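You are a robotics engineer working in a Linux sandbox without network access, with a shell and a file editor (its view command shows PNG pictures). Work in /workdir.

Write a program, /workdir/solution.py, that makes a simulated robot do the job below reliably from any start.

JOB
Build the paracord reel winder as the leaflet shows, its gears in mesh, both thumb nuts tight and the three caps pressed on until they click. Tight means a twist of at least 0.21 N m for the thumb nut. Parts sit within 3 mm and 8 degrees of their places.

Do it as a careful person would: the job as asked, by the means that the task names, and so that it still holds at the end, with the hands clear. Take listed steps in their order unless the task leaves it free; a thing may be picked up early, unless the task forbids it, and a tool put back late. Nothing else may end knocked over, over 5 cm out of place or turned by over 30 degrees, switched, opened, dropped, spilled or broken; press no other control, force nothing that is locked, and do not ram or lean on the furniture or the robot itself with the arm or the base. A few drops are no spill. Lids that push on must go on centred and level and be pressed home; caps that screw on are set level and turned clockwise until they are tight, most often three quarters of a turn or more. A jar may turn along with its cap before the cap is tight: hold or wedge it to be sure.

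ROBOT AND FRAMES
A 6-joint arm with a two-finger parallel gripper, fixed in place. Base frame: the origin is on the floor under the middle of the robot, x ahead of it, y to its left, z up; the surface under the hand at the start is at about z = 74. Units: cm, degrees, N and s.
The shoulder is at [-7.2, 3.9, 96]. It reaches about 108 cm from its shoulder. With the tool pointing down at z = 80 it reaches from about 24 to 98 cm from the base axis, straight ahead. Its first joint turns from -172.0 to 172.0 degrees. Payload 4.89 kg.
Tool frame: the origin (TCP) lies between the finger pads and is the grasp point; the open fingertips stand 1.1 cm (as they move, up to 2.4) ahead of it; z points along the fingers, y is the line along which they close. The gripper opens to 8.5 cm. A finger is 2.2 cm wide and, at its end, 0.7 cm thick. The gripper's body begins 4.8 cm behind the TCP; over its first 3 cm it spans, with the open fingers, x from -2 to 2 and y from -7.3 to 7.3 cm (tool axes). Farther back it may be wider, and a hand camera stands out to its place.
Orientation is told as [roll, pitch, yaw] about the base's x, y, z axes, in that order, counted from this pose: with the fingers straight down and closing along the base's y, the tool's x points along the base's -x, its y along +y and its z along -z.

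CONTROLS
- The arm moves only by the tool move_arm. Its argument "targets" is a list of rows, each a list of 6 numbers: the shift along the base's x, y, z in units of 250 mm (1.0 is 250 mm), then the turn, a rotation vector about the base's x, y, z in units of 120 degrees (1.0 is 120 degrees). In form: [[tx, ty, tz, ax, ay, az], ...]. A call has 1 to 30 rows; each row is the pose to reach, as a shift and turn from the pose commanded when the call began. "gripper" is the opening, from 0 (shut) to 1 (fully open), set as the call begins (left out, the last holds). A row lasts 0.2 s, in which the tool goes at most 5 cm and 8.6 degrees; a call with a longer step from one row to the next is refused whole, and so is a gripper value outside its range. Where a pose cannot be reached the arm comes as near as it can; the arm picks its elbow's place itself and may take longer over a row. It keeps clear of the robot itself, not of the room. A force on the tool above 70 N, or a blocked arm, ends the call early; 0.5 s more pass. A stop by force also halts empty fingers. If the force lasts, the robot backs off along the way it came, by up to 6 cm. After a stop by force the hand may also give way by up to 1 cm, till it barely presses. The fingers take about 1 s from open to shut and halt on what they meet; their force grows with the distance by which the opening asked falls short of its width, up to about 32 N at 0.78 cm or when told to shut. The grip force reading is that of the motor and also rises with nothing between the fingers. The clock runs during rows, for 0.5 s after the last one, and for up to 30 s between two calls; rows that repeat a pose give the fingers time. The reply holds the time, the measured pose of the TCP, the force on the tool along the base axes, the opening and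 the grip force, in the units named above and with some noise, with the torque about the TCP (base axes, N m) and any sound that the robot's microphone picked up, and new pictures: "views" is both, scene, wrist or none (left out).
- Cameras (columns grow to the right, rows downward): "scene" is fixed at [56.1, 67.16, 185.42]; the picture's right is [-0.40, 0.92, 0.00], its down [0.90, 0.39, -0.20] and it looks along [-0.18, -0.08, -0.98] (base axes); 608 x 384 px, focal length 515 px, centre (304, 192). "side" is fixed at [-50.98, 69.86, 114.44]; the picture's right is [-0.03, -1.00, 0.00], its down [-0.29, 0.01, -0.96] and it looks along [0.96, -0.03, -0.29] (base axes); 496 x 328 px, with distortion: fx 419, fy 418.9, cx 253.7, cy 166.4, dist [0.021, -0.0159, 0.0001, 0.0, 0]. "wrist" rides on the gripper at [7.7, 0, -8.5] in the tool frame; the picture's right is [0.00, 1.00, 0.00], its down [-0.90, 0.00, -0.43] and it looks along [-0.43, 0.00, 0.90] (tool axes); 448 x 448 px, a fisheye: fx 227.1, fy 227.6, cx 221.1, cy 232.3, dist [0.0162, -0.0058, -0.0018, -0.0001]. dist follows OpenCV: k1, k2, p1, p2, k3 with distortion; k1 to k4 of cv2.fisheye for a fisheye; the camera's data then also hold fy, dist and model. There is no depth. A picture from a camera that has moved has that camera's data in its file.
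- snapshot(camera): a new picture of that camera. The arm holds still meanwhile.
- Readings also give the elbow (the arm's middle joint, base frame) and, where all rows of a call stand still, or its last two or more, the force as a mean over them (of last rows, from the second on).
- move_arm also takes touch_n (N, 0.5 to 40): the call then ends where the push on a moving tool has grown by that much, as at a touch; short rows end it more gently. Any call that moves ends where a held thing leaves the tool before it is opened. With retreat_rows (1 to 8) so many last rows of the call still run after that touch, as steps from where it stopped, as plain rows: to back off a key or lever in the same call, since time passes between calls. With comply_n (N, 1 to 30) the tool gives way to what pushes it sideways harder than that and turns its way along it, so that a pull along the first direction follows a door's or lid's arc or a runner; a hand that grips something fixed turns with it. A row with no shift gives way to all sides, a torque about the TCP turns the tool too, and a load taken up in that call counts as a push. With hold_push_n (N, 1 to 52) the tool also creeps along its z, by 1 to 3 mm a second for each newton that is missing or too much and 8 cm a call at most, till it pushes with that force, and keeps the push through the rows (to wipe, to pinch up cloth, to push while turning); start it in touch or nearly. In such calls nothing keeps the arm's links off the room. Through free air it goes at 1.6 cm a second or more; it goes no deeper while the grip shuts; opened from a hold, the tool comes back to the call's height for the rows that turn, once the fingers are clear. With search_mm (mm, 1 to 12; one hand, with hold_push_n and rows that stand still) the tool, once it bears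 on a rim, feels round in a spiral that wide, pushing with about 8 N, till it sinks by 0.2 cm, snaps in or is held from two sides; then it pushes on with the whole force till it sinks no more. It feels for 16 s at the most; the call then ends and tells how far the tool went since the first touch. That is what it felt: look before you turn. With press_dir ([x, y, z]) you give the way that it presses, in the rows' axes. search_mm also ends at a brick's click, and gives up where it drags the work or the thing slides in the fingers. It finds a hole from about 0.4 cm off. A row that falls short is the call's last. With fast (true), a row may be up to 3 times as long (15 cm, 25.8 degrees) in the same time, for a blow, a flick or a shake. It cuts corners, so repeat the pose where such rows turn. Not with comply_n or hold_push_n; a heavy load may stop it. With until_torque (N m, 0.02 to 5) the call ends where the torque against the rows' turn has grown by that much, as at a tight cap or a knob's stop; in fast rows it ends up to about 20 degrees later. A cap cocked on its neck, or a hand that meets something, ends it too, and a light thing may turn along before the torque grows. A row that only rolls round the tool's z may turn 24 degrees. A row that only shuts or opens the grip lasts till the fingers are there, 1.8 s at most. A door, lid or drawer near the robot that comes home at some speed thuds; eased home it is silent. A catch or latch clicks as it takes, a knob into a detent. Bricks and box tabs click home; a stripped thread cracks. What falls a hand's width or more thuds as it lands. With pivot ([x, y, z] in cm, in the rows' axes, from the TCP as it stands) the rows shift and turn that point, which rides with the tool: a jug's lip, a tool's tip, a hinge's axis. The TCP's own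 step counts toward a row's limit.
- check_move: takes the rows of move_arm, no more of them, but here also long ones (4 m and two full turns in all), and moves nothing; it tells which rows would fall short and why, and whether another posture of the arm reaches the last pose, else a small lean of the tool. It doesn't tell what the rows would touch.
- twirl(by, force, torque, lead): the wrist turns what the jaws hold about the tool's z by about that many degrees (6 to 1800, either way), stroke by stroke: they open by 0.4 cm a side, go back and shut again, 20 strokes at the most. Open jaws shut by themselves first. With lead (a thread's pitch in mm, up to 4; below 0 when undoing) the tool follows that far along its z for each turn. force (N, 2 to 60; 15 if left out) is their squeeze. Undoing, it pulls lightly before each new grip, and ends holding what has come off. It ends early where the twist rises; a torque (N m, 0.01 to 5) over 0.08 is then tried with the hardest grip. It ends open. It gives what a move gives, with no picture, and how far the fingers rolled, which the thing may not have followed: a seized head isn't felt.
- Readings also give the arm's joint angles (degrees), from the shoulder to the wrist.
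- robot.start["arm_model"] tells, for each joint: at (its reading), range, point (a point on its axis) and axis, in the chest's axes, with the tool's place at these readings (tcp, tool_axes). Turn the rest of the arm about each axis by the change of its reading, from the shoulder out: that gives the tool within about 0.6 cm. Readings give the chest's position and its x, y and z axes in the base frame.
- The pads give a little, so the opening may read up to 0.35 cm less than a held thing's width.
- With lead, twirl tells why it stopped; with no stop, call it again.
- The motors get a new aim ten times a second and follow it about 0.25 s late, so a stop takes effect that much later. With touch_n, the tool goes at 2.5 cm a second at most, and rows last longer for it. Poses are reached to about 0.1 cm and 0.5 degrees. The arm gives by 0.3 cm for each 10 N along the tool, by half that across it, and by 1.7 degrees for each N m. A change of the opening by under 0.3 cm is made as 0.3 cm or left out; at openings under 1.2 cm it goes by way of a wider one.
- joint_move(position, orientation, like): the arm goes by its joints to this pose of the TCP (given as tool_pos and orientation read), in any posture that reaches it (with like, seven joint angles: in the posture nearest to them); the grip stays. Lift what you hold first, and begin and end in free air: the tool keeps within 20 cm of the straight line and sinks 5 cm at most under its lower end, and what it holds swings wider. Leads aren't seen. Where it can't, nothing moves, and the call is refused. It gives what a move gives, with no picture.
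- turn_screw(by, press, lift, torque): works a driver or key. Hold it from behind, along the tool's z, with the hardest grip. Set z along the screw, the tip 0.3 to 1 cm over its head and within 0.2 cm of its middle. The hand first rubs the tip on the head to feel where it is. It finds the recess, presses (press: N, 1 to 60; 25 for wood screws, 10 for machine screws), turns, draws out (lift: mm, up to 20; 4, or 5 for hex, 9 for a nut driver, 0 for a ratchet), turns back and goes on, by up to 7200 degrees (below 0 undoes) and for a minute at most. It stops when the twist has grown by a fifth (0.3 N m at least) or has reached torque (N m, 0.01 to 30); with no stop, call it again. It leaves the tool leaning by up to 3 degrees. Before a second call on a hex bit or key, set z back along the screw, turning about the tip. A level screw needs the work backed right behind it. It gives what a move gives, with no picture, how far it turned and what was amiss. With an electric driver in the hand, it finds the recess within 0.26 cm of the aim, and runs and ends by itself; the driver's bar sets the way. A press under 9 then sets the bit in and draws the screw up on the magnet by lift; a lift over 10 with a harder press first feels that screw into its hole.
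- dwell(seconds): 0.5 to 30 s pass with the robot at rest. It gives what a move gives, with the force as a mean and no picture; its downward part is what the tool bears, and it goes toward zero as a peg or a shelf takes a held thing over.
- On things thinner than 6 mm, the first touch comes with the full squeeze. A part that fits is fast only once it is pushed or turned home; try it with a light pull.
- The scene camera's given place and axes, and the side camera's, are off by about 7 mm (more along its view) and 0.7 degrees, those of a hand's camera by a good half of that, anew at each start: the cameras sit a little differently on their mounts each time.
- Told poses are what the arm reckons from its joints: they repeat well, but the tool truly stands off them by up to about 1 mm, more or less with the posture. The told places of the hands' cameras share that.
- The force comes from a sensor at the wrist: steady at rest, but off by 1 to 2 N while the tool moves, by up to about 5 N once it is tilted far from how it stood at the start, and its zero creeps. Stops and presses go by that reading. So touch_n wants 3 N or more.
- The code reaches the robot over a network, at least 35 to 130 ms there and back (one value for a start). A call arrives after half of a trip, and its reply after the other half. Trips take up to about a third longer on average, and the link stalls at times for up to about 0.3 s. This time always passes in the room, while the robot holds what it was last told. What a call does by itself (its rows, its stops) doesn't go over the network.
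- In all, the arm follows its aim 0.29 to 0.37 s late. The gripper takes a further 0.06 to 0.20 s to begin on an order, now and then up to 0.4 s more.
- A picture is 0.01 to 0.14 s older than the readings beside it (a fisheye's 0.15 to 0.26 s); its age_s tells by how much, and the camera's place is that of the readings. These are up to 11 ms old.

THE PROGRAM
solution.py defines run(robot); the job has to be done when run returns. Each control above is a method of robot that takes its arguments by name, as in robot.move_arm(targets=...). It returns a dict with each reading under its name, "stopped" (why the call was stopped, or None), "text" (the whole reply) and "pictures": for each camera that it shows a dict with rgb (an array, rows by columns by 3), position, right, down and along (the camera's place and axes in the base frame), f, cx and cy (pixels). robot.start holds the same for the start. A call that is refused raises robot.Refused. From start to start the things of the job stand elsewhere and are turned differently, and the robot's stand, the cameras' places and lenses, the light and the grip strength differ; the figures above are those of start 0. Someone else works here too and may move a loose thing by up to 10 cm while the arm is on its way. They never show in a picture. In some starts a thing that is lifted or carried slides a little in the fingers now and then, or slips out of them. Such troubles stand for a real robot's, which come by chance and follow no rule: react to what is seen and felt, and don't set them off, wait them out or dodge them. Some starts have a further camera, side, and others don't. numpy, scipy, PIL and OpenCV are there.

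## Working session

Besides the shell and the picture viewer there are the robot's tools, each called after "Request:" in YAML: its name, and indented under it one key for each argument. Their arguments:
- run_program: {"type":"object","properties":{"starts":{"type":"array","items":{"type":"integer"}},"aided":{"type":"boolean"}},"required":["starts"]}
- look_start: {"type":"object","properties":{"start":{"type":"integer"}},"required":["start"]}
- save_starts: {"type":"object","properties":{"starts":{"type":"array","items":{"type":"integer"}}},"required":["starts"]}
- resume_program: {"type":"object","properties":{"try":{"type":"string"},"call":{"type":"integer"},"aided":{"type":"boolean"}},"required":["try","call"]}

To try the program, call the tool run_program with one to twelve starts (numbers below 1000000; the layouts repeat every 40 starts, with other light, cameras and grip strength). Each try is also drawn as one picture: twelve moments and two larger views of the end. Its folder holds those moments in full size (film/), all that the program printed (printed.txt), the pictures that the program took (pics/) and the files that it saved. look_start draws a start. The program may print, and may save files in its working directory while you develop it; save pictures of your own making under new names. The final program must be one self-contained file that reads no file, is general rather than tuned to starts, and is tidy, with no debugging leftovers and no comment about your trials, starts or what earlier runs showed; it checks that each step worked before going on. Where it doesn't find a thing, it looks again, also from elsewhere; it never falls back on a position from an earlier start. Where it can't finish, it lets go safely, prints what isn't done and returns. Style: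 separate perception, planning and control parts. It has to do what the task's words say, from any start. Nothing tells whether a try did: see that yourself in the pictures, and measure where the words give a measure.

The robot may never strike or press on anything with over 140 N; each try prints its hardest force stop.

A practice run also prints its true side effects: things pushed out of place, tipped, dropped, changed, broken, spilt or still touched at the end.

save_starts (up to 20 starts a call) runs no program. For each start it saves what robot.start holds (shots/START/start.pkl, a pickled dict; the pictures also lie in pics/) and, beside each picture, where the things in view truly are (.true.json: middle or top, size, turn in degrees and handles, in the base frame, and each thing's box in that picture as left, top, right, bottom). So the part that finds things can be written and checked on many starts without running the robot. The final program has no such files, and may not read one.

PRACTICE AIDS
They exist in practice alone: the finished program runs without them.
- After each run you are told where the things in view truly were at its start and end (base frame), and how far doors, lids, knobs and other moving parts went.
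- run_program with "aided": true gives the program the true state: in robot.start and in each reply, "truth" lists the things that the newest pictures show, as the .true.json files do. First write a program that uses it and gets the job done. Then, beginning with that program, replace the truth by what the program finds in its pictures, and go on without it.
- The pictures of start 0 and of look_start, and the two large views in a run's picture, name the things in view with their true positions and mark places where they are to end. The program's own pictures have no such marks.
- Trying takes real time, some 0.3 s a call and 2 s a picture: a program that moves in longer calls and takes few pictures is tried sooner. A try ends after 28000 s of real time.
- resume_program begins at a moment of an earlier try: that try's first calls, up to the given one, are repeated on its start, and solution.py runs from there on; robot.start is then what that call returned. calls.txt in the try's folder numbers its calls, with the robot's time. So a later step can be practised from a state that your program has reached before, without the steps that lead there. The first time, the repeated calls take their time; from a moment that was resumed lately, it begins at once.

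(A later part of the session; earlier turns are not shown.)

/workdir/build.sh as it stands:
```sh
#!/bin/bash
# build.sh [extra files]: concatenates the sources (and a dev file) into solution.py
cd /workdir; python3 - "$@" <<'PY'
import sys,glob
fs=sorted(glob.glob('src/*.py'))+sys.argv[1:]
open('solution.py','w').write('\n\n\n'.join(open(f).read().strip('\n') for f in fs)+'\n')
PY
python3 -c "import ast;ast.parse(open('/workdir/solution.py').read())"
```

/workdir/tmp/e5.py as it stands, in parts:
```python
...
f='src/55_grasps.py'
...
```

```bash
cd /workdir && ls runs/050_start167 runs/050_start172 && wc -l runs/050_start167/calls.txt && sed -n 150,245p runs/050_start167/calls.txt | cut -c1-170
```

```text
runs/050_start167:
calls.txt
film
film.png
pics
printed.txt
solution.py

runs/050_start172:
calls.txt
film
film.png
pics
printed.txt
solution.py
241 runs/050_start167/calls.txt
150 403.9 s move_arm
151 405.6 s move_arm
152 407.0 s move_arm
153 409.1 s move_arm
154 410.5 s move_arm
155 413.4 s move_arm
156 417.8 s move_arm
157 419.2 s move_arm
158 420.5 s move_arm
159 425.1 s move_arm
160 429.4 s move_arm
161 430.9 s move_arm
162 432.3 s move_arm
163 435.5 s move_arm
164 436.9 s move_arm
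165 438.6 s move_arm
166 440.4 s move_arm
167 442.0 s move_arm
168 443.4 s move_arm
169 445.1 s move_arm
170 446.8 s move_arm
171 448.5 s move_arm
172 449.8 s move_arm
173 451.7 s move_arm
174 453.4 s move_arm
175 454.9 s move_arm
176 456.2 s move_arm
177 457.9 s move_arm
178 459.7 s move_arm
179 461.1 s move_arm
180 462.5 s move_arm
181 464.1 s move_arm
182 465.9 s move_arm
183 467.5 s move_arm
184 468.8 s move_arm
185 470.5 s move_arm
186 472.3 s move_arm
187 473.7 s move_arm
188 475.1 s move_arm
189 477.0 s move_arm
190 478.7 s move_arm
191 480.2 s move_arm
192 481.5 s move_arm
193 483.1 s move_arm
194 484.9 s move_arm
195 486.6 s move_arm
196 487.9 s move_arm
197 489.8 s move_arm
198 491.5 s move_arm
199 493.2 s move_arm
200 494.5 s move_arm
201 496.3 s move_arm
202 498.1 s move_arm
203 499.6 s move_arm
204 500.9 s move_arm
205 502.6 s move_arm
206 504.3 s move_arm
207 505.8 s move_arm
208 507.2 s move_arm
209 509.0 s move_arm
210 510.8 s move_arm
211 512.3 s move_arm
212 513.6 s move_arm
213 515.5 s move_arm
214 517.2 s move_arm
215 518.7 s move_arm
216 520.0 s move_arm
217 521.7 s move_arm
218 523.4 s move_arm
219 524.9 s move_arm
220 526.1 s move_arm
221 528.0 s move_arm
222 529.7 s move_arm
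223 531.4 s move_arm
224 532.7 s move_arm
225 534.4 s move_arm
226 536.1 s move_arm
227 537.8 s move_arm
228 539.1 s move_arm
229 540.8 s move_arm
230 542.5 s move_arm
231 544.0 s move_arm
232 545.3 s move_arm
233 547.2 s move_arm
234 549.0 s move_arm
235 550.7 s move_arm
236 552.0 s move_arm
237 553.7 s move_arm
238 555.5 s move_arm
239 556.9 s move_arm
240 558.3 s move_arm
241 563.3 s move_arm
```

View /workdir/runs/050_start167/film.png

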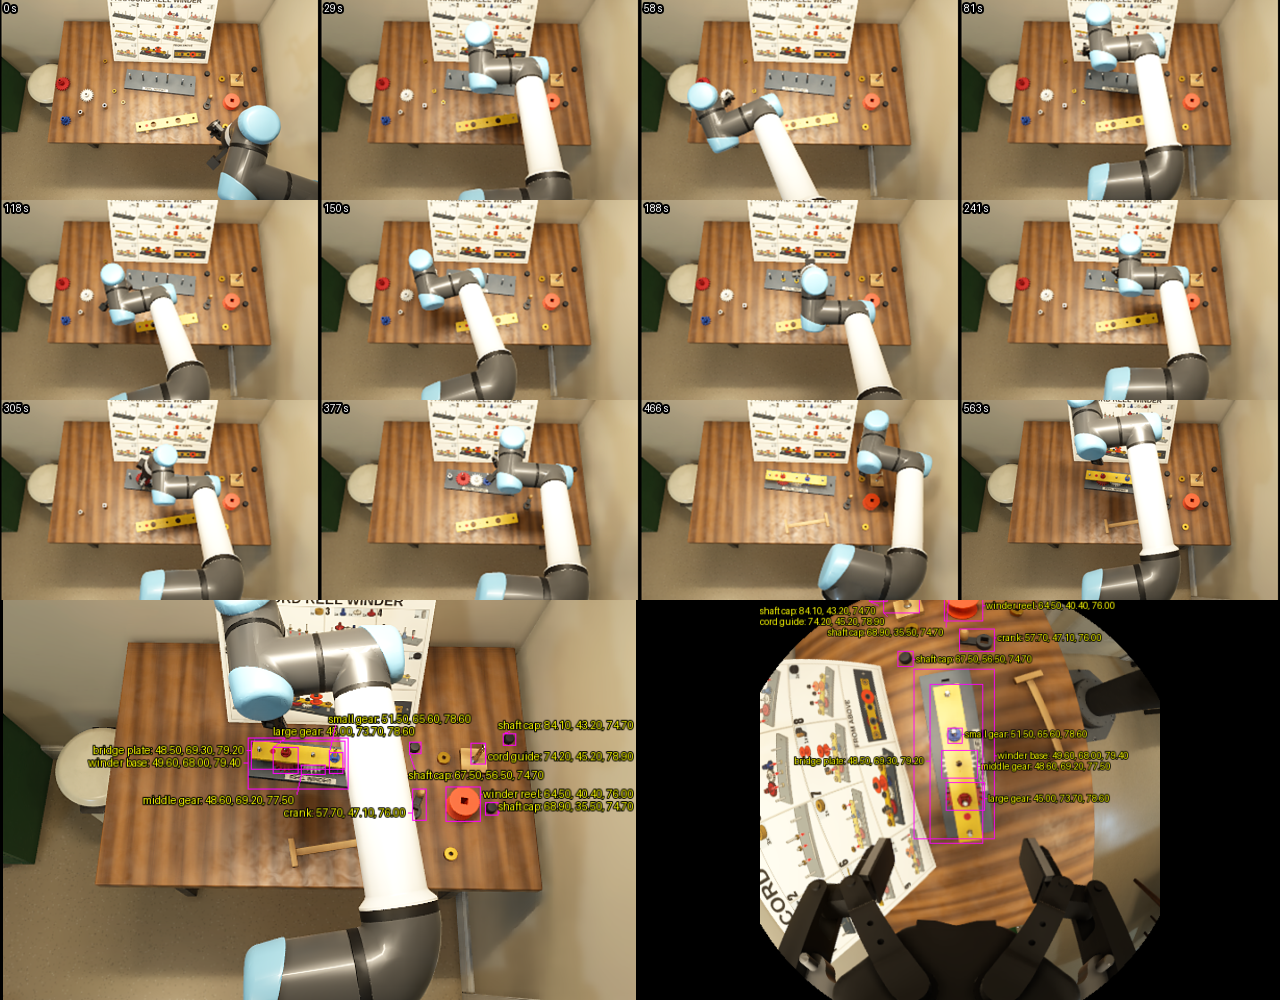

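View /workdir/runs/050_start172/film.png

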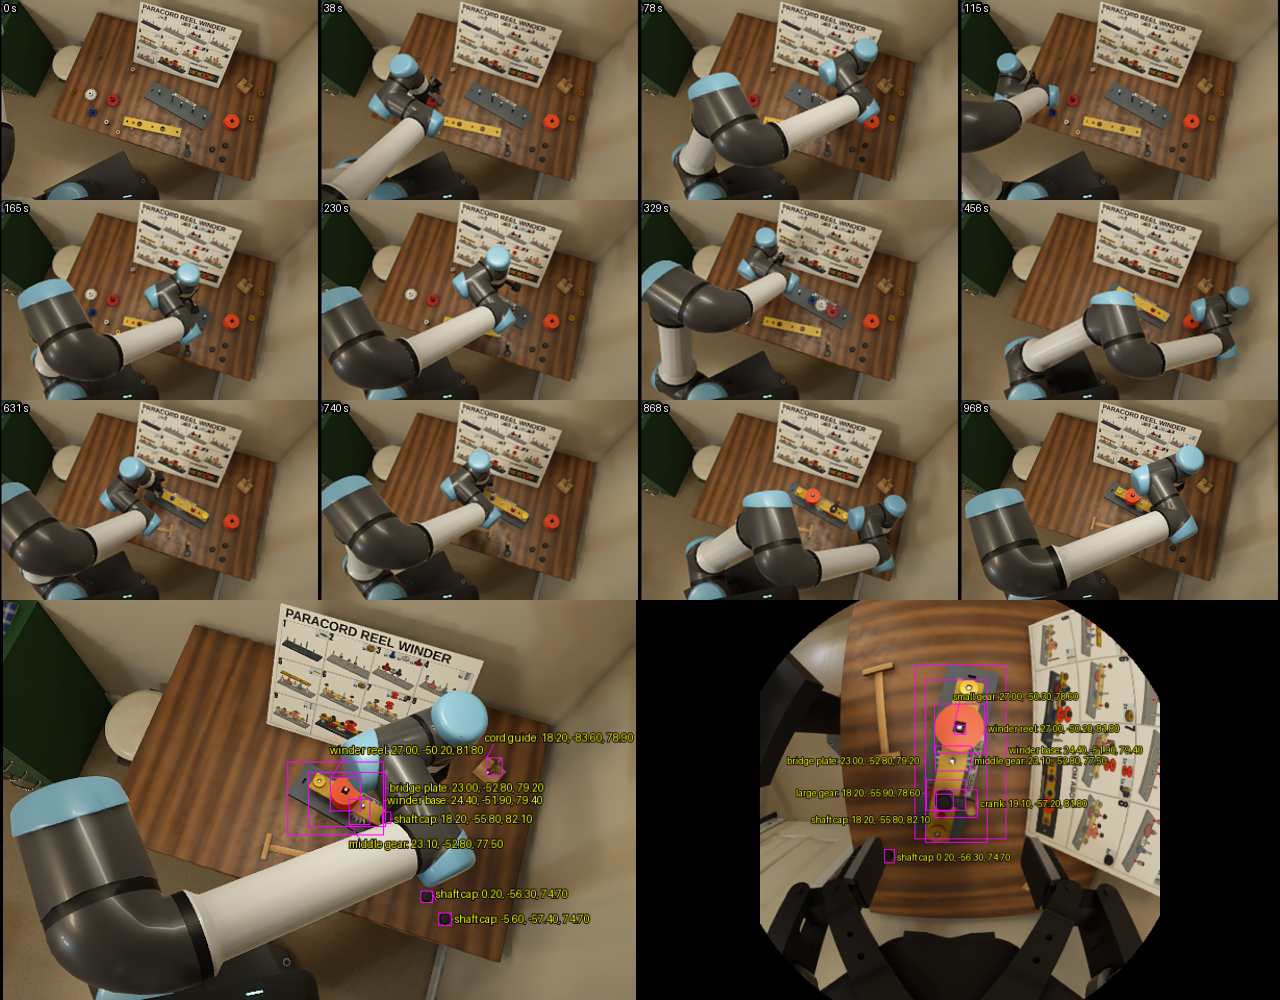

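```bash
cd /workdir && cp solution.py bak/final_050.py && cat dev/dbg.py && cat dev/mkresume.py && ls runs/050_start167/pics | tail -30 && ./build.sh dev/dbg.py
```

```text
import pickle, time, traceback
np.set_printoptions(precision=2,suppress=True,linewidth=200)
LOG=open('log.txt','w'); REC=[]; STATE={}; EVENTS=[]
def log(*a): print(*a,file=LOG,flush=True)
def short(r):
    if isinstance(r,np.ndarray) and r.shape==(4,4): return '%s/%.1f'%(r[:3,3],yaw_of(r))+('/t%.0f'%tilt_of(r) if 3<tilt_of(r)<177 else '')
    if isinstance(r,(float,np.floating)): return '%.2f'%r
    if isinstance(r,(tuple,list)): return '('+','.join(short(x) for x in r[:4])+')'
    if isinstance(r,Part): return r.kind.name+short(r.frame)+('/flip' if tilt_of(r.frame)>177 else '')
    if isinstance(r,Kind): return r.name
    if isinstance(r,Step): return '%s@%.1f'%(r.kind.name,r.x)
    if isinstance(r,Grasp): return 'G[c%.1f lean%.0f yaw%.0f o%.1f]'%(r.cost,lean_of(r.tool),yaw_of(r.tool),r.opening)
    if isinstance(r,Move): return short((r.part,r.grasp,r.release,r.to_seat))
    if isinstance(r,Push): return 'PUSH'+short((r.part,r.tool,r.way,r.on_top))
    if isinstance(r,Release): return 'R[c%.1f %s]'%(r.cost,short(r.frame))
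    if isinstance(r,(View,Scene,Shape)): return '_'
    return str(r)
def spy(owner,name,args=True):
    f=owner[name] if isinstance(owner,dict) else getattr(owner,name)
    def g(*a,**k):
        shown=a if isinstance(owner,dict) else a[1:]; t=time.time()
        try: r=f(*a,**k)
        except (Trouble,Impasse) as e:
            if not hasattr(e,'seen'): e.seen=1; log('  !',name,e,'#%d'%STATE['n']); EVENTS.extend(['%s#%d'%(str(e).replace('the ','')[:40],STATE['n'])]*(str(e)!='drop'))
            raise
        b=STATE['b']; A=b.arm; extra=''
        if not isinstance(owner,dict):
            extra='t%.0f #%d F%.1f w%.2f %s'%(A.reply['time_s'],STATE.get('n',0),A.push,A.opening,'S' if A.stopped else '')
            if b.hand.part: extra+=' foot%s'%carry(inverse(b.scene.base),b.hand.frame[:3,3])
        if name in('push','peck','search','set_down','rub_round','press_cap','relocate_base','feel_round'): EVENTS.append((r.kind.name.split()[0]+'%.0f'%tilt_of(r.frame) if r else 'NOTFOUND') if name=='search' else name)
        log('  ',name,short(shown) if args else '','->',short(r),extra,'(%.0fs)'%(time.time()-t) if time.time()-t>20 else ''); return r
    if isinstance(owner,dict): owner[name]=g
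    else: setattr(owner,name,g)
for n in ('sink','give_way','feel_round','wiggle','rub_round'): spy(Arm,n)
for c in (Builder,Hand,Lookout):
    for n in [n for n,f in vars(c).items() if callable(f) and n[0]!='_' and n not in('go','bring','look_at','look_over','look_round','look_along_base','review','check_hold','secure','install','let_go','press','regain','advance','find_lost','give_up')]: spy(c,n,n in('complete','search'))
for n in ('fit_held','refit_base','find_fallen','find_propped','find_threaded','is_seated','fit_mount','fit_base','plan_move'): spy(globals(),n,False)
_init=Builder.__init__
def init(s,r): STATE['b']=s; _init(s,r)
Builder.__init__=init
_view=Arm.view
def view(s):
    v=_view(s); b=STATE['b']; sc=b.scene; h=b.hand
    REC.append(dict(pic=dict(s.reply['pictures']['wrist']),tool=s.tool,opening=s.opening,mount=s.mount,truth=s.reply.get('truth'),caller=traceback.extract_stack()[-2].name,n=STATE.get('n',0),
        held=h.held,part=h.part and h.part.kind.name,table=(sc.table.frame,sc.table.half),leaflet=sc.leaflet,base=sc.base,loose=[(p.kind.name,p.frame) for p in sc.loose],built=[(STEPS.index(k),f) for k,f in sc.built.items()],rests=[(s.drums,s.blocks,f) for s,f in sc.stands]))
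    if h.part and s.reply.get('truth'):
        k=h.part.kind; fr=s.tool@h.held; c=carry(fr,(-1.53*(k is CRANK),0,k.height/2))
        T=[t for t in s.reply['truth'] if k.name in t['name']]
        if T:
            t=min(T,key=lambda t:np.linalg.norm(t['centre']-c)); log('    truth-held',(t['centre']-c)@tool_axes(yaw_of(s.tool)),'%.0f'%wrap(t['yaw']-yaw_of(fr),k.period or 1),t.get('size'),t.get('tilt',''))
    return v
Arm.view=view
class Count:
    def __init__(s,r): s.r=r; s.start=r.start; s.Refused=r.Refused
    def __getattr__(s,n):
        def f(**k):
            STATE['n']=STATE.get('n',0)+1; r=getattr(s.r,n)(**k)
            if r.get('heard'): log('   heard',r['heard'],'#%d'%STATE['n'])
            if r.get('stopped') and 'as much as was asked' not in r['stopped']: log('   STOP',r['stopped'][:110],'#%d'%STATE['n'],r.get('wrist_torque'))
            if r.get('grip_force',0)>15 and 'gf' not in STATE and STATE['b'].hand.part: STATE['gf']=r['grip_force']
            if r.get('stops so far')!=STATE.get('stops') and 'tool_pos' in r: STATE['stops']=r.get('stops so far'); log('   STOPS',STATE['stops'],r.get('hardest press of base, trunk or arm so far'))
            return r
        return f
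_run=run
def run(robot):
    t0=time.time()
    try: _run(Count(robot))
    except Exception: log(traceback.format_exc()); print(traceback.format_exc().splitlines()[-1][:200])
    b=STATE['b']; print('grip',STATE.get('gf'),'done',len(b.done),'sim %.0f real %.0f calls %d'%(b.arm.reply['time_s'],time.time()-t0,STATE['n']),'; '.join(EVENTS)[-700:])
    pickle.dump(REC,open('rec.pkl','wb'))
# mkresume.py RUN CALL NDONE : writes tmp/resume.py, which restores the scene of that moment
import sys,pickle,base64,glob
run,call,ndone=sys.argv[1],int(sys.argv[2]),int(sys.argv[3])
R=pickle.load(open(glob.glob('/workdir/runs/'+run)[0]+'/rec.pkl','rb'))
r=[x for x in R if x['n']>call][0]
st={k:r[k] for k in('table','leaflet','base','loose','built','rests','mount')}
print(r['n'],r['caller'],[k for k,_ in r['loose']],len(r['built']))
open('/workdir/tmp/resume.py','w').write('''
import base64
_st=pickle.loads(base64.b64decode(%r))
def _lookout_init(s,arm):
    s.arm=arm; s.scene=sc=Scene(Table(*_st['table'])); sc.leaflet=_st['leaflet']; sc.base=_st['base']; arm.mount=_st['mount']
    K={s.kind.name:s.kind for s in STEPS}
    sc.loose=[Part(K[k],f,tilt_of(f)<1) for k,f in _st['loose']]
    sc.built={STEPS[i]:f for i,f in _st['built']}
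    for d,b,f in _st['rests']:
        sh=Shape(); sh.drums,sh.blocks=d,b; sc.stands.append((sh,f))
Lookout.__init__=_lookout_init
Builder.get_ready=lambda s:None
_complete=Builder.complete
def _c(s,step):
    if STEPS.index(step)<%d: s.done.append(step)
    else: _complete(s,step)
Builder.complete=_c
'''%(base64.b64encode(pickle.dumps(st)).decode(),ndone))
254_wrist.json
254_wrist.png
256_wrist.json
256_wrist.png
259_wrist.json
259_wrist.png
261_wrist.json
261_wrist.png
263_wrist.json
263_wrist.png
265_wrist.json
265_wrist.png
267_wrist.json
267_wrist.png
269_wrist.json
269_wrist.png
271_wrist.json
271_wrist.png
273_wrist.json
273_wrist.png
275_wrist.json
275_wrist.png
278_wrist.json
278_wrist.png
280_wrist.json
280_wrist.png
282_wrist.json
282_wrist.png
284_wrist.json
284_wrist.png
```

Request:
run_program:
  starts: [167,172]

```text
start 167: the program ran to its end; ended at 1033 s after 408 calls; force stops 0; side effects: none; picture: runs/051_start167/film.png
truly, at the start (base frame, cm): winder base middle [49.6, 68.0, 79.4], turned -51.0 degrees; shaft bush middle [32.6, 79.0, 74.4], turned 125.0 degrees; large gear middle [18.8, 97.2, 76.3], turned -4.0 degrees; shaft bush middle [32.0, 72.5, 74.4], turned 83.0 degrees; middle gear middle [23.0, 85.7, 75.2], turned -58.0 degrees; shaft bush middle [39.1, 92.5, 74.4], turned 170.0 degrees; small gear middle [9.5, 83.2, 76.3], turned 15.0 degrees; pillar middle [16.2, 80.9, 75.7], turned 17.0 degrees; pillar middle [25.2, 76.1, 75.7], turned -11.0 degrees; bridge plate middle [38.9, 53.1, 75.6], turned -35.0 degrees; crank middle [57.7, 47.1, 76.0], turned -157.0 degrees; winder reel middle [64.5, 40.4, 76.0], turned 124.0 degrees; cord guide middle [74.2, 45.2, 78.9], turned -46.0 degrees; shaft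 cap middle [84.1, 43.2, 74.7], turned -158.0 degrees; shaft cap middle [67.5, 56.5, 74.7], turned 59.0 degrees; shaft cap middle [68.9, 35.5, 74.7], turned 125.0 degrees
truly, at the end (base frame, cm): winder base middle [49.6, 67.9, 79.4], turned -51.0 degrees; shaft bush middle [44.9, 73.7, 75.8], turned 123.0 degrees; large gear middle [45.0, 73.6, 78.6], turned 39.0 degrees; shaft bush middle [48.6, 69.2, 75.8], turned 82.0 degrees; middle gear middle [48.6, 69.2, 77.5], turned -61.0 degrees; shaft bush middle [51.4, 65.6, 75.8], turned 179.0 degrees; small gear middle [51.4, 65.6, 78.6], turned 38.0 degrees; pillar middle [41.4, 78.1, 77.1], turned 15.0 degrees; pillar middle [55.5, 60.5, 77.1], turned -13.0 degrees; bridge plate middle [48.5, 69.3, 79.2], turned -51.0 degrees; crank middle [43.7, 72.6, 81.8], turned 39.0 degrees; winder reel middle [51.5, 65.6, 81.8], turned 128.0 degrees; cord guide middle [58.0, 57.4, 78.8], turned -51.0 degrees; shaft cap middle [51.4, 65.6, 84.7], turned -139.0 degrees; shaft cap middle [44.9, 73.6, 82.1], turned 58.0 degrees; shaft cap middle [48.6, 69.2, 80.7], turned 123.0 degrees
grip 36.0 done 17 sim 1033 real 612 calls 408 part has slipped#166; thumb0

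start 172: the program ran to its end; ended at 1161 s after 445 calls; force stops 0; side effects: none; picture: runs/051_start172/film.png
truly, at the start (base frame, cm): winder base middle [24.4, -51.9, 79.4], turned 32.0 degrees; shaft bush middle [63.0, -29.7, 74.4], turned -164.0 degrees; large gear middle [39.8, -26.7, 76.3], turned 47.0 degrees; shaft bush middle [52.1, -12.4, 74.4], turned -18.0 degrees; middle gear middle [47.0, -18.9, 75.2], turned 48.0 degrees; shaft bush middle [25.4, -22.7, 74.4], turned -112.0 degrees; small gear middle [38.7, -16.3, 76.3], turned 130.0 degrees; pillar middle [31.2, -20.2, 75.7], turned -6.0 degrees; pillar middle [48.5, -41.1, 75.7], turned 105.0 degrees; bridge plate middle [20.5, -37.0, 75.6], turned -129.0 degrees; crank middle [4.8, -46.1, 76.0], turned 151.0 degrees; winder reel middle [6.5, -68.8, 76.0], turned 1.0 degrees; cord guide middle [18.2, -83.6, 78.9], turned -161.0 degrees; shaft cap middle [-1.1, -61.6, 74.7], turned 101.0 degrees; shaft cap middle [0.0, -55.7, 74.7], turned -81.0 degrees; shaft cap middle [-5.6, -57.4, 74.7], turned -162.0 degrees
truly, at the end (base frame, cm): winder base middle [24.4, -51.8, 79.4], turned 32.0 degrees; shaft bush middle [18.2, -55.8, 75.8], turned -161.0 degrees; large gear middle [18.2, -55.8, 78.6], turned 33.0 degrees; shaft bush middle [23.1, -52.7, 75.8], turned -15.0 degrees; middle gear middle [23.1, -52.7, 77.5], turned 42.0 degrees; shaft bush middle [27.0, -50.2, 75.8], turned -122.0 degrees; small gear middle [26.9, -50.2, 78.6], turned 122.0 degrees; pillar middle [32.4, -46.8, 77.1], turned -3.0 degrees; pillar middle [13.5, -58.8, 77.1], turned 107.0 degrees; bridge plate middle [22.9, -52.8, 79.2], turned 32.0 degrees; crank middle [19.1, -57.1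, 81.8], turned 123.0 degrees; winder reel middle [26.9, -50.2, 81.8], turned 33.0 degrees; cord guide middle [35.8, -44.7, 78.8], turned -146.0 degrees; shaft cap middle [18.2, -55.8, 82.1], turned 103.0 degrees; shaft cap middle [26.9, -50.2, 84.7], turned -79.0 degrees; shaft cap middle [23.1, -52.7, 80.7], turned -139.0 degrees
grip 27.5 done 17 sim 1161 real 689 calls 445 part has slipped#175; thumb0; there is no way for arm#379; set_down; there is no way for arm#392; cap0
```

```bash
cd /workdir && grep -n "complete (crank" runs/051_start172/log.txt; awk '/complete \(crank/{f=1} f' runs/051_start172/log.txt | cut -c1-190 | head -80; cat src/50_planning.py
```

```text
184:   complete (crank@-7.4) -> None t934 #360 F-0.0 w4.11  (21s)
   complete (crank@-7.4) -> None t934 #360 F-0.0 w4.11  (21s)
   plan_move  -> (cap[ -1.05 -61.54  74.02]/0.0,G[c2.5 lean-20 yaw-60 o4.4],R[c0.7 [ 18.23 -55.75  81.38]/2.5],True)  
   aim_at  -> True t940 #362 F0.0 w4.44  
   fit_held  -> [-0.66  0.06  2.8 ]/-58.5/t160  
   take  -> None t948 #366 F-0.5 w2.40  foot[-26.69   5.57   2.03] 
   fit_held  -> [-0.68  0.09  2.79]/-58.5/t160  
   refit_base  -> [ 24.44 -51.82  74.02]/32.5  
   hover  -> [ 18.23 -55.78  81.38]/2.5 t952 #367 F0.0 w2.40  foot[-7.3  -0.02  9.74] 
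   sink (1.08,10.00,0.20) -> True t956 #369 F2.1 w2.40  foot[-7.34 -0.03  7.48] 
   lower  -> None t956 #369 F2.1 w2.40  foot[-7.34 -0.03  7.48] 
   heard snap #370
   sink (0.80,16.00,0.10) -> False t958 #370 F0.2 w2.40 S foot[-7.33  0.02  7.38] 
   complete (cap@-7.4) -> None t962 #372 F-0.1 w3.37  
   plan_move  -> (cap[ -5.6  -57.37  74.02]/-0.0,G[c4.4 lean35 yaw130 o4.4],R[c2.9 [ 23.1  -52.67  80.03]/-97.5],True)  
   aim_at  -> True t978 #375 F0.0 w4.36  
   fit_held  -> [0.89 0.02 2.82]/136.0/t145  
   take  -> None t986 #379 F-0.8 w2.40  foot[-28.39  11.48   2.02] 
  ! hover there is no way for the arm #379
   doubt  -> None t986 #379 F-0.8 w2.40  foot[-28.39  11.48   2.02] 
   sink (3.05,5.00,0.30) -> True t999 #383 F1.1 w2.40  foot[-26.14  -5.76   0.19] 
   set_down  -> None t1003 #385 F-0.5 w3.41  
   get_free  -> None t1003 #385 F-0.5 w3.41  
   find_fallen  -> (29.72,cap[  5.42 -70.53  74.02]/0.0)  
  ! recognise there is no way for the arm #392
   doubt  -> None t1024 #392 F0.0 w8.50  
   find_fallen  -> (29.62,cap[  5.4  -70.55  74.02]/0.0)  
   find_fallen  -> (122.08,cap[  5.38 -70.55  74.02]/0.0)  
   find_fallen  -> (0.00,None)  
   find_propped  -> (77.14,cap[  5.39 -70.53  73.99]/0.0)  
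   recognise  -> (122.08,cap[  5.38 -70.55  74.02]/0.0) t1053 #403 F0.0 w8.50  
   search (cap[  5.49 -70.72  74.21]/19.2/t11,cap@-1.6) -> cap[  5.38 -70.55  74.02]/0.0 t1053 #403 F0.0 w8.50  (21s)
   plan_move  -> (cap[  5.38 -70.55  74.02]/0.0,G[c0.0 lean0 yaw-150 o4.4],R[c0.7 [ 23.1  -52.67  80.03]/2.5],True)  
   aim_at  -> True t1064 #405 F0.0 w4.40  
   fit_held  -> [-0.04  0.06  2.64]/-149.8  
   take  -> None t1072 #409 F-1.2 w2.35  foot[-26.2   -5.55   1.97] 
   fit_held  -> [-0.02  0.09  2.64]/-149.8  
   refit_base  -> [ 24.43 -51.81  74.02]/32.5  
   hover  -> [ 23.09 -52.66  80.03]/2.5 t1076 #410 F0.0 w2.35  foot[-2.53 -0.06  8.42] 
   sink (1.11,10.00,0.20) -> True t1081 #412 F3.1 w2.35  foot[-1.62 -0.05  6.16] 
   lower  -> None t1081 #412 F3.1 w2.35  foot[-1.62 -0.05  6.16] 
   heard snap #413
   sink (0.80,16.00,0.10) -> False t1083 #413 F18.7 w2.35 S foot[-1.61 -0.08  5.96] 
   complete (cap@-1.6) -> None t1088 #416 F-0.4 w3.41  (82s)
   plan_move  -> (cap[ -0.02 -55.75  74.02]/-0.0,G[c3.8 lean-30 yaw-50 o4.4],R[c0.0 [ 26.94 -50.22  84.03]/2.5],True)  
   aim_at  -> True t1094 #418 F0.0 w4.40  
   fit_held  -> [-0.94  0.04  2.9 ]/-45.8/t150  
   take  -> None t1102 #422 F-0.1 w2.35  foot[-22.66   9.8    2.04] 
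   fit_held  -> [-0.96  0.07  2.89]/-45.8/t150  
   refit_base  -> [ 24.46 -51.83  74.02]/32.5  
   hover  -> [ 26.97 -50.24  84.03]/2.5 t1106 #423 F0.0 w2.35  foot[ 2.93 -0.01 12.4 ] 
   sink (1.15,10.00,0.20) -> True t1111 #425 F2.7 w2.35  foot[ 2.96 -0.04 10.12] 
   lower  -> None t1111 #425 F2.7 w2.35  foot[ 2.96 -0.04 10.12] 
   heard snap #426
   sink (0.80,16.00,0.10) -> False t1113 #426 F0.2 w2.35 S foot[ 2.98 -0.03 10.  ] 
   complete (cap@3.0) -> None t1117 #428 F-0.3 w3.41  
   plan_move  -> (cord guide[ 18.26 -83.61  74.47]/18.6,G[c0.8 lean0 yaw-81 o2.9],R[c0.7 [ 35.79 -44.62  74.44]/32.5],True)  
   aim_at  -> True t1124 #430 F0.0 w2.99  
   fit_held  -> [0.01 0.01 8.31]/-100.0  
   take  -> None t1131 #434 F-0.6 w0.97  foot[-22.31 -23.46   2.51] 
   fit_held  -> [0.14 0.02 8.31]/-100.0  
   refit_base  -> [ 24.39 -51.87  74.02]/32.4  
   hover  -> [ 35.73 -44.67  74.44]/32.4 t1138 #435 F0.0 w0.97  foot[13.54  0.17  2.87] 
   sink (1.38,5.00,0.08) -> False t1144 #437 F1.2 w0.97 S foot[13.4   0.05  0.69] 
   lower  -> None t1144 #437 F1.2 w0.97 S foot[13.4   0.05  0.69] 
   sink (2.54,8.00,0.15) -> False t1156 #442 F0.5 w0.00 S 
   touch  -> -0.09 t1156 #442 F0.5 w0.00 S 
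   seat_guide  -> None t1157 #443 F-0.5 w0.00  
   complete (cord guide@13.4) -> None t1157 #443 F-0.5 w0.00  (26s)
   withdraw  -> None t1161 #445 F0.0 w8.50  
# ----------------------------------------------------------------------------------------------
# Planning: what the arm reaches, and what is in its way
# ----------------------------------------------------------------------------------------------

WALL_GAPS = (2.2, 0.0, 15.0)     # room beside the table: right, behind, left
ROLL_LIMIT = 168.0
BARE, SLIM, FAIR, AMPLE = 0.2, 0.4, 0.6, 1.2     # margins round things
LOWER_HALF = np.array([(0, 0, -1)] + [heading(yaw) * c - UP * s for yaw in range(0, 360, 45)
                                      for c, s in ((1, 0), (0.71, 0.71))])


def posture(tool):
    """The last joint's angle and balls (centre, radius) round the arm; None if out of reach."""
    axis = tool[:3, 2]
    wrist = tool[:3, 3] - TOOL_LENGTH * axis
    swing = bearing(wrist - SHOULDER) - math.degrees(math.asin(WRIST_ASIDE / max(gap(wrist, SHOULDER), 14.0)))
    ahead, left = heading(swing), heading(swing + 90)
    back = np.cross(left, axis)
    back /= np.linalg.norm(back)
    knuckle = wrist + WRIST_LINK * back
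    forearm_end = knuckle - WRIST_ASIDE * left
    span = np.linalg.norm(forearm_end - SHOULDER)
    if not 22.0 < span < UPPER_ARM + FOREARM - 0.9:
        return None
    rise = math.asin((forearm_end - SHOULDER)[2] / span)
    rise += math.acos((UPPER_ARM ** 2 + span ** 2 - FOREARM ** 2) / (2 * UPPER_ARM * span))
    elbow = SHOULDER + UPPER_ARM * (ahead * math.cos(rise) + UP * math.sin(rise))
    links = ((elbow, elbow + 15 * left, 6.5), (elbow, forearm_end, 4.5), (forearm_end - 1.8 * left, knuckle, 4.5),
             (knuckle + 2 * back, wrist, 4.5), (wrist - 2 * axis, wrist + 10 * axis, 4.5))
    balls = np.array([(*centre, radius) for start, end, radius in links for centre in np.linspace(start, end, 5)])
    if (np.linalg.norm(balls[:, :2] - MAST, axis=1) - balls[:, 3]).min() < MAST_RADIUS:
        return None
    roll = math.degrees(math.atan2(np.cross(back, tool[:3, 0]) @ axis, back @ tool[:3, 0]))
    return roll, balls


class Relief:
    """A height map of the table with all that is on it, if wished without one part or step.

    It is kept in copies that are widened by growing margins.
    """

    CELL, RIM = 0.2, 4.0

    def __init__(self, scene, without=None):
        table, leaflet = scene.table, scene.leaflet
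        self.table, self.to_table, self.blocked, self.costs = table, inverse(table.frame), scene.blocked, {}
        size = np.ceil(2 * (table.half + self.RIM) / self.CELL).astype(int)
        heights = np.full(size[::-1], table.z, np.float32)
        if leaflet is None:
            heights += LEAFLET_LENGTH
        else:
            cells = grid(*(np.arange(count) * self.CELL - half - self.RIM for count, half in zip(size, table.half)))
            x, y, _ = np.moveaxis(carry(inverse(leaflet) @ table.frame, cells), -1, 0)
            lean = math.radians(LEAFLET_LEAN)
            rise = np.clip((y + 0.25) / math.tan(lean), 0.0, LEAFLET_LENGTH * math.cos(lean))
            heights += rise * (np.abs(x) < LEAFLET_WIDTH / 2 + 0.4)
        for corners in (carry(frame, solid) for shape, frame in scene.things(without) for solid in shape.solids()):
            outline = cv2.convexHull(np.round(self._cells(corners)).astype(np.int32))
            mask = cv2.fillConvexPoly(np.zeros(heights.shape, np.uint8), outline, 1) > 0
            heights[mask] = np.maximum(heights[mask], corners[:, 2].max())
        self.maps = {margin: cv2.dilate(heights, cv2.getStructuringElement(cv2.MORPH_ELLIPSE, (2 * round(margin / self.CELL) + 1,) * 2))
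                     for margin in (BARE, SLIM, FAIR, AMPLE)}

    def _cells(self, points):
        return (carry(self.to_table, points)[..., :2] + self.table.half + self.RIM) / self.CELL

    def heights(self, points, margin):
        (columns, rows), widened = np.round(self._cells(points)).astype(int).T, self.maps[margin]
        inside = (columns >= 0) & (rows >= 0) & (columns < widened.shape[1]) & (rows < widened.shape[0])
        heights = np.full(len(points), self.table.z)
        heights[inside] = widened[rows[inside], columns[inside]]
        return heights

    def wall_room(self, points):
        x, y, _ = carry(self.to_table, points).T
        (length, depth), (right, behind, left) = self.table.half, WALL_GAPS
        return np.minimum(np.minimum(length + right - x, depth + behind - y), length + left + x)

    def arm_room(self, tool, opening):
        """How far arm and hand stay off the walls and the arm off things; negative where it cannot take this pose."""
        arm = posture(tool)
        if arm is None or abs(arm[0]) > ROLL_LIMIT:
            return -100.0
        centres, radii = arm[1][:, :3], arm[1][:, 3]
        hand = carry(tool, gripper_points(round(opening, 1))[::7])
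        room = min((self.wall_room(centres) - radii).min(), self.wall_room(hand).min())
        for margin, swell, left in ((AMPLE, 1.5, 1.5), (FAIR, 0.6, 0.5), (BARE, 0.2, -100.0)):
            if self.lift_needed((centres[:, None] + (radii[:, None, None] + swell) * LOWER_HALF).reshape(-1, 3), margin) < 0:
                break
            room = min(room, left)
        return room

    def lift_needed(self, points, margin):
        """How far these points have to rise to be above everything."""
        return (self.heights(points, margin) - points[:, 2]).max()

    def crowding(self, tool, opening):
        """A cost for how close this pose comes to things and walls; infinite where it touches them."""
        points = carry(tool, gripper_points(round(opening, 1)))
        if self.lift_needed(points, BARE) > -0.1:
            return math.inf
        room = self.arm_room(tool, opening)
        if room < 0:
            return math.inf
        close = [cost for margin, cost in ((SLIM, 1.5), (FAIR, 2.0), (AMPLE, 0.7)) if self.lift_needed(points, margin) > -0.1]
        return sum(close) + 0.8 * max(0.0, 3.5 - room) + 3.0 * max(0.0, 1.0 - room) + max(0.0, abs(posture(tool)[0]) - 140) / 20

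    def descent_cost(self, tool, opening, headroom):
        """The cost of coming down to this pose from above; infinite where that cannot be done."""
        key = (tool.round(2) + 0.0).tobytes(), opening, headroom
        if key not in self.costs:
            cost = self.crowding(tool, opening)
            cost += sum(4.0 * (tool[:3, 1] @ other[:3, 1]) ** 6 for other in self.blocked if gap(tool[:3, 3], other[:3, 3]) < 2.0)
            self.costs[key] = cost if cost < math.inf and self.arm_room(shifted(tool, headroom * UP), opening) >= 0 else math.inf
        return self.costs[key]


def blend(start, goal, turn):
    """Poses in small steps from start to goal, with the tool turning by `turn` about the vertical."""
    yaw, lean = yaw_of(start), lean_of(start)
    count = 1 + int(max(gap(start[:3, 3], goal[:3, 3]) / 2.0, abs(turn) / 7.0, abs(lean_of(goal) - lean) / 5.0))
    between = [pose(start[:3, 3] + share * (goal[:3, 3] - start[:3, 3]),
                    tool_axes(yaw + share * turn, lean + share * (lean_of(goal) - lean)))
               for share in np.arange(1, count) / count]
    return [start, *between, goal]


def arch(relief, poses, points, margin, lowest):
    """The same way, rising no earlier and staying up no longer than these points of the hand need."""
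    needed = []
    for tool in poses:
        placed = carry(tool, points)
        needed.append(tool[2, 3] + max(relief.lift_needed(placed, margin) + 0.8 + margin, lowest - placed[:, 2].min()))
    needed = np.pad(needed, 1, "edge")
    needed = np.r_[poses[0][2, 3], np.maximum(np.maximum(needed[:-2], needed[2:]), needed[1:-1]), poses[-1][2, 3]]
    heights = np.minimum(np.maximum.accumulate(needed), np.maximum.accumulate(needed[::-1])[::-1])
    return [shifted(tool, (z - tool[2, 3]) * UP) for tool, z in zip([poses[0], *poses, poses[-1]], heights)]


def courses(start, goal, hub):
    """Level ways from start to goal, the plainest first: straight, or by a place where the tool turns."""
    middle = (start[:3, 3] + goal[:3, 3]) / 2
    short = wrap(yaw_of(goal) - yaw_of(start))
    for via, turn in itertools.product((None, middle, (middle + hub) / 2, hub), (short, short - math.copysign(360, short))):
        if via is None:
            yield blend(start, goal, turn)
            continue
        for before, after in ((0.0, 1.0), (0.5, 0.5), (0.0, 0.0), (1.0, 1.0)):
            first, second = (pose(via, tool_axes(yaw_of(start) + share * turn, lean_of(end) * (before != after)))
                             for share, end in ((before, start), (after, goal)))
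            yield (blend(start, first, before * turn) + blend(first, second, (after - before) * turn)
                   + blend(second, goal, (1 - after) * turn))


def plan_route(relief, start, goal, openings, load=(), lowest=0.0):
    """A way for the tool over everything, while its opening goes from one value to another.

    load: points of a held part in the tool frame.  lowest: the least height over the table on the way.
    """
    points = np.vstack([gripper_points(opening) for opening in np.unique(np.linspace(*openings, 3).round(1))] + [*load])
    hub = carry(relief.table.frame, (0, 6 - relief.table.half[1], 0))
    hub[2] = min(start[2, 3], goal[2, 3])
    at_start, at_goal = (relief.arm_room(tool, max(openings)) for tool in (start, goal))
    least_room = min(2.0, at_goal, at_start if at_start > -10.0 else 0.0) - 0.3
    for margin, floor in ((AMPLE, lowest), (FAIR, lowest), (BARE, lowest), (BARE, 0.0)):
        for poses in courses(start, goal, hub):
            route = arch(relief, poses, points, margin, relief.table.z + floor)
            checked = route[1:] if at_start > -10.0 else [tool for tool in route if gap(tool[:3, 3], start[:3, 3]) > 8.0]
            if all(relief.arm_room(tool, max(openings)) >= max(least_room, -10.0) for tool in checked):
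                return route
    return None


def plan_look(relief, tool, target, distance, lowest, screens=(), yaw=None, lean=0.0):
    """A pose near this one from which the hand camera looks down at the target."""
    options = []
    for trial_yaw, trial_lean, aside in itertools.product(range(0, 360, 15), (-35, -20, -10, 0, 10, 20, 35), (10, -10, 28)):
        axes = tool_axes(trial_yaw, trial_lean)
        eye = target - distance * tool_axes(trial_yaw, trial_lean + aside)[:, 2]
        turn = abs(wrap(trial_yaw - (yaw_of(tool) if yaw is None else yaw)))
        cost = abs(trial_lean + aside - lean) / 10 + abs(aside - 10) / 15 + abs(trial_lean) / 40 + turn / (90 if yaw is None else 15)
        options.append((cost, pose(eye - axes @ CAMERA_IN_TOOL, axes), eye))
    for _, look, eye in sorted(options, key=lambda option: option[0]):
        look = shifted(look, max(0.0, relief.table.z + lowest - look[2, 3]) * UP)
        hidden = any(shape.hides(carry(inverse(frame), eye), carry(inverse(frame), target), 0.0) for shape, frame in screens)
        if not hidden and relief.crowding(shifted(look, -2.0 * UP), FULL_OPENING) < math.inf \
                and relief.arm_room(look, FULL_OPENING) > 3.0:
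            return look
    return None
```

```bash
cd /workdir && python3 - <<'E'
import cv2,glob,numpy as np
fs=sorted(glob.glob('runs/050_start167/pics/*_wrist.png'))
print(len(fs),[f.split('/')[-1][:3] for f in fs[-50:]])
sel=fs[-46:-34]
ims=[cv2.putText(cv2.imread(f),f.split('/')[-1][:3],(5,20),0,0.7,(0,255,0),2) for f in sel]
ims=[cv2.resize(i,(336,336)) for i in ims]
cv2.imwrite('tmp/m167.png',np.vstack([np.hstack(ims[i:i+4]) for i in range(0,12,4)]))
E
```

```text
93 ['154', '161', '163', '166', '169', '175', '178', '181', '183', '190', '201', '203', '205', '208', '210', '212', '214', '216', '218', '220', '223', '225', '227', '229', '231', '233', '235', '237', '240', '242', '244', '246', '248', '250', '252', '254', '256', '259', '261', '263', '265', '267', '269', '271', '273', '275', '278', '280', '282', '284']
```

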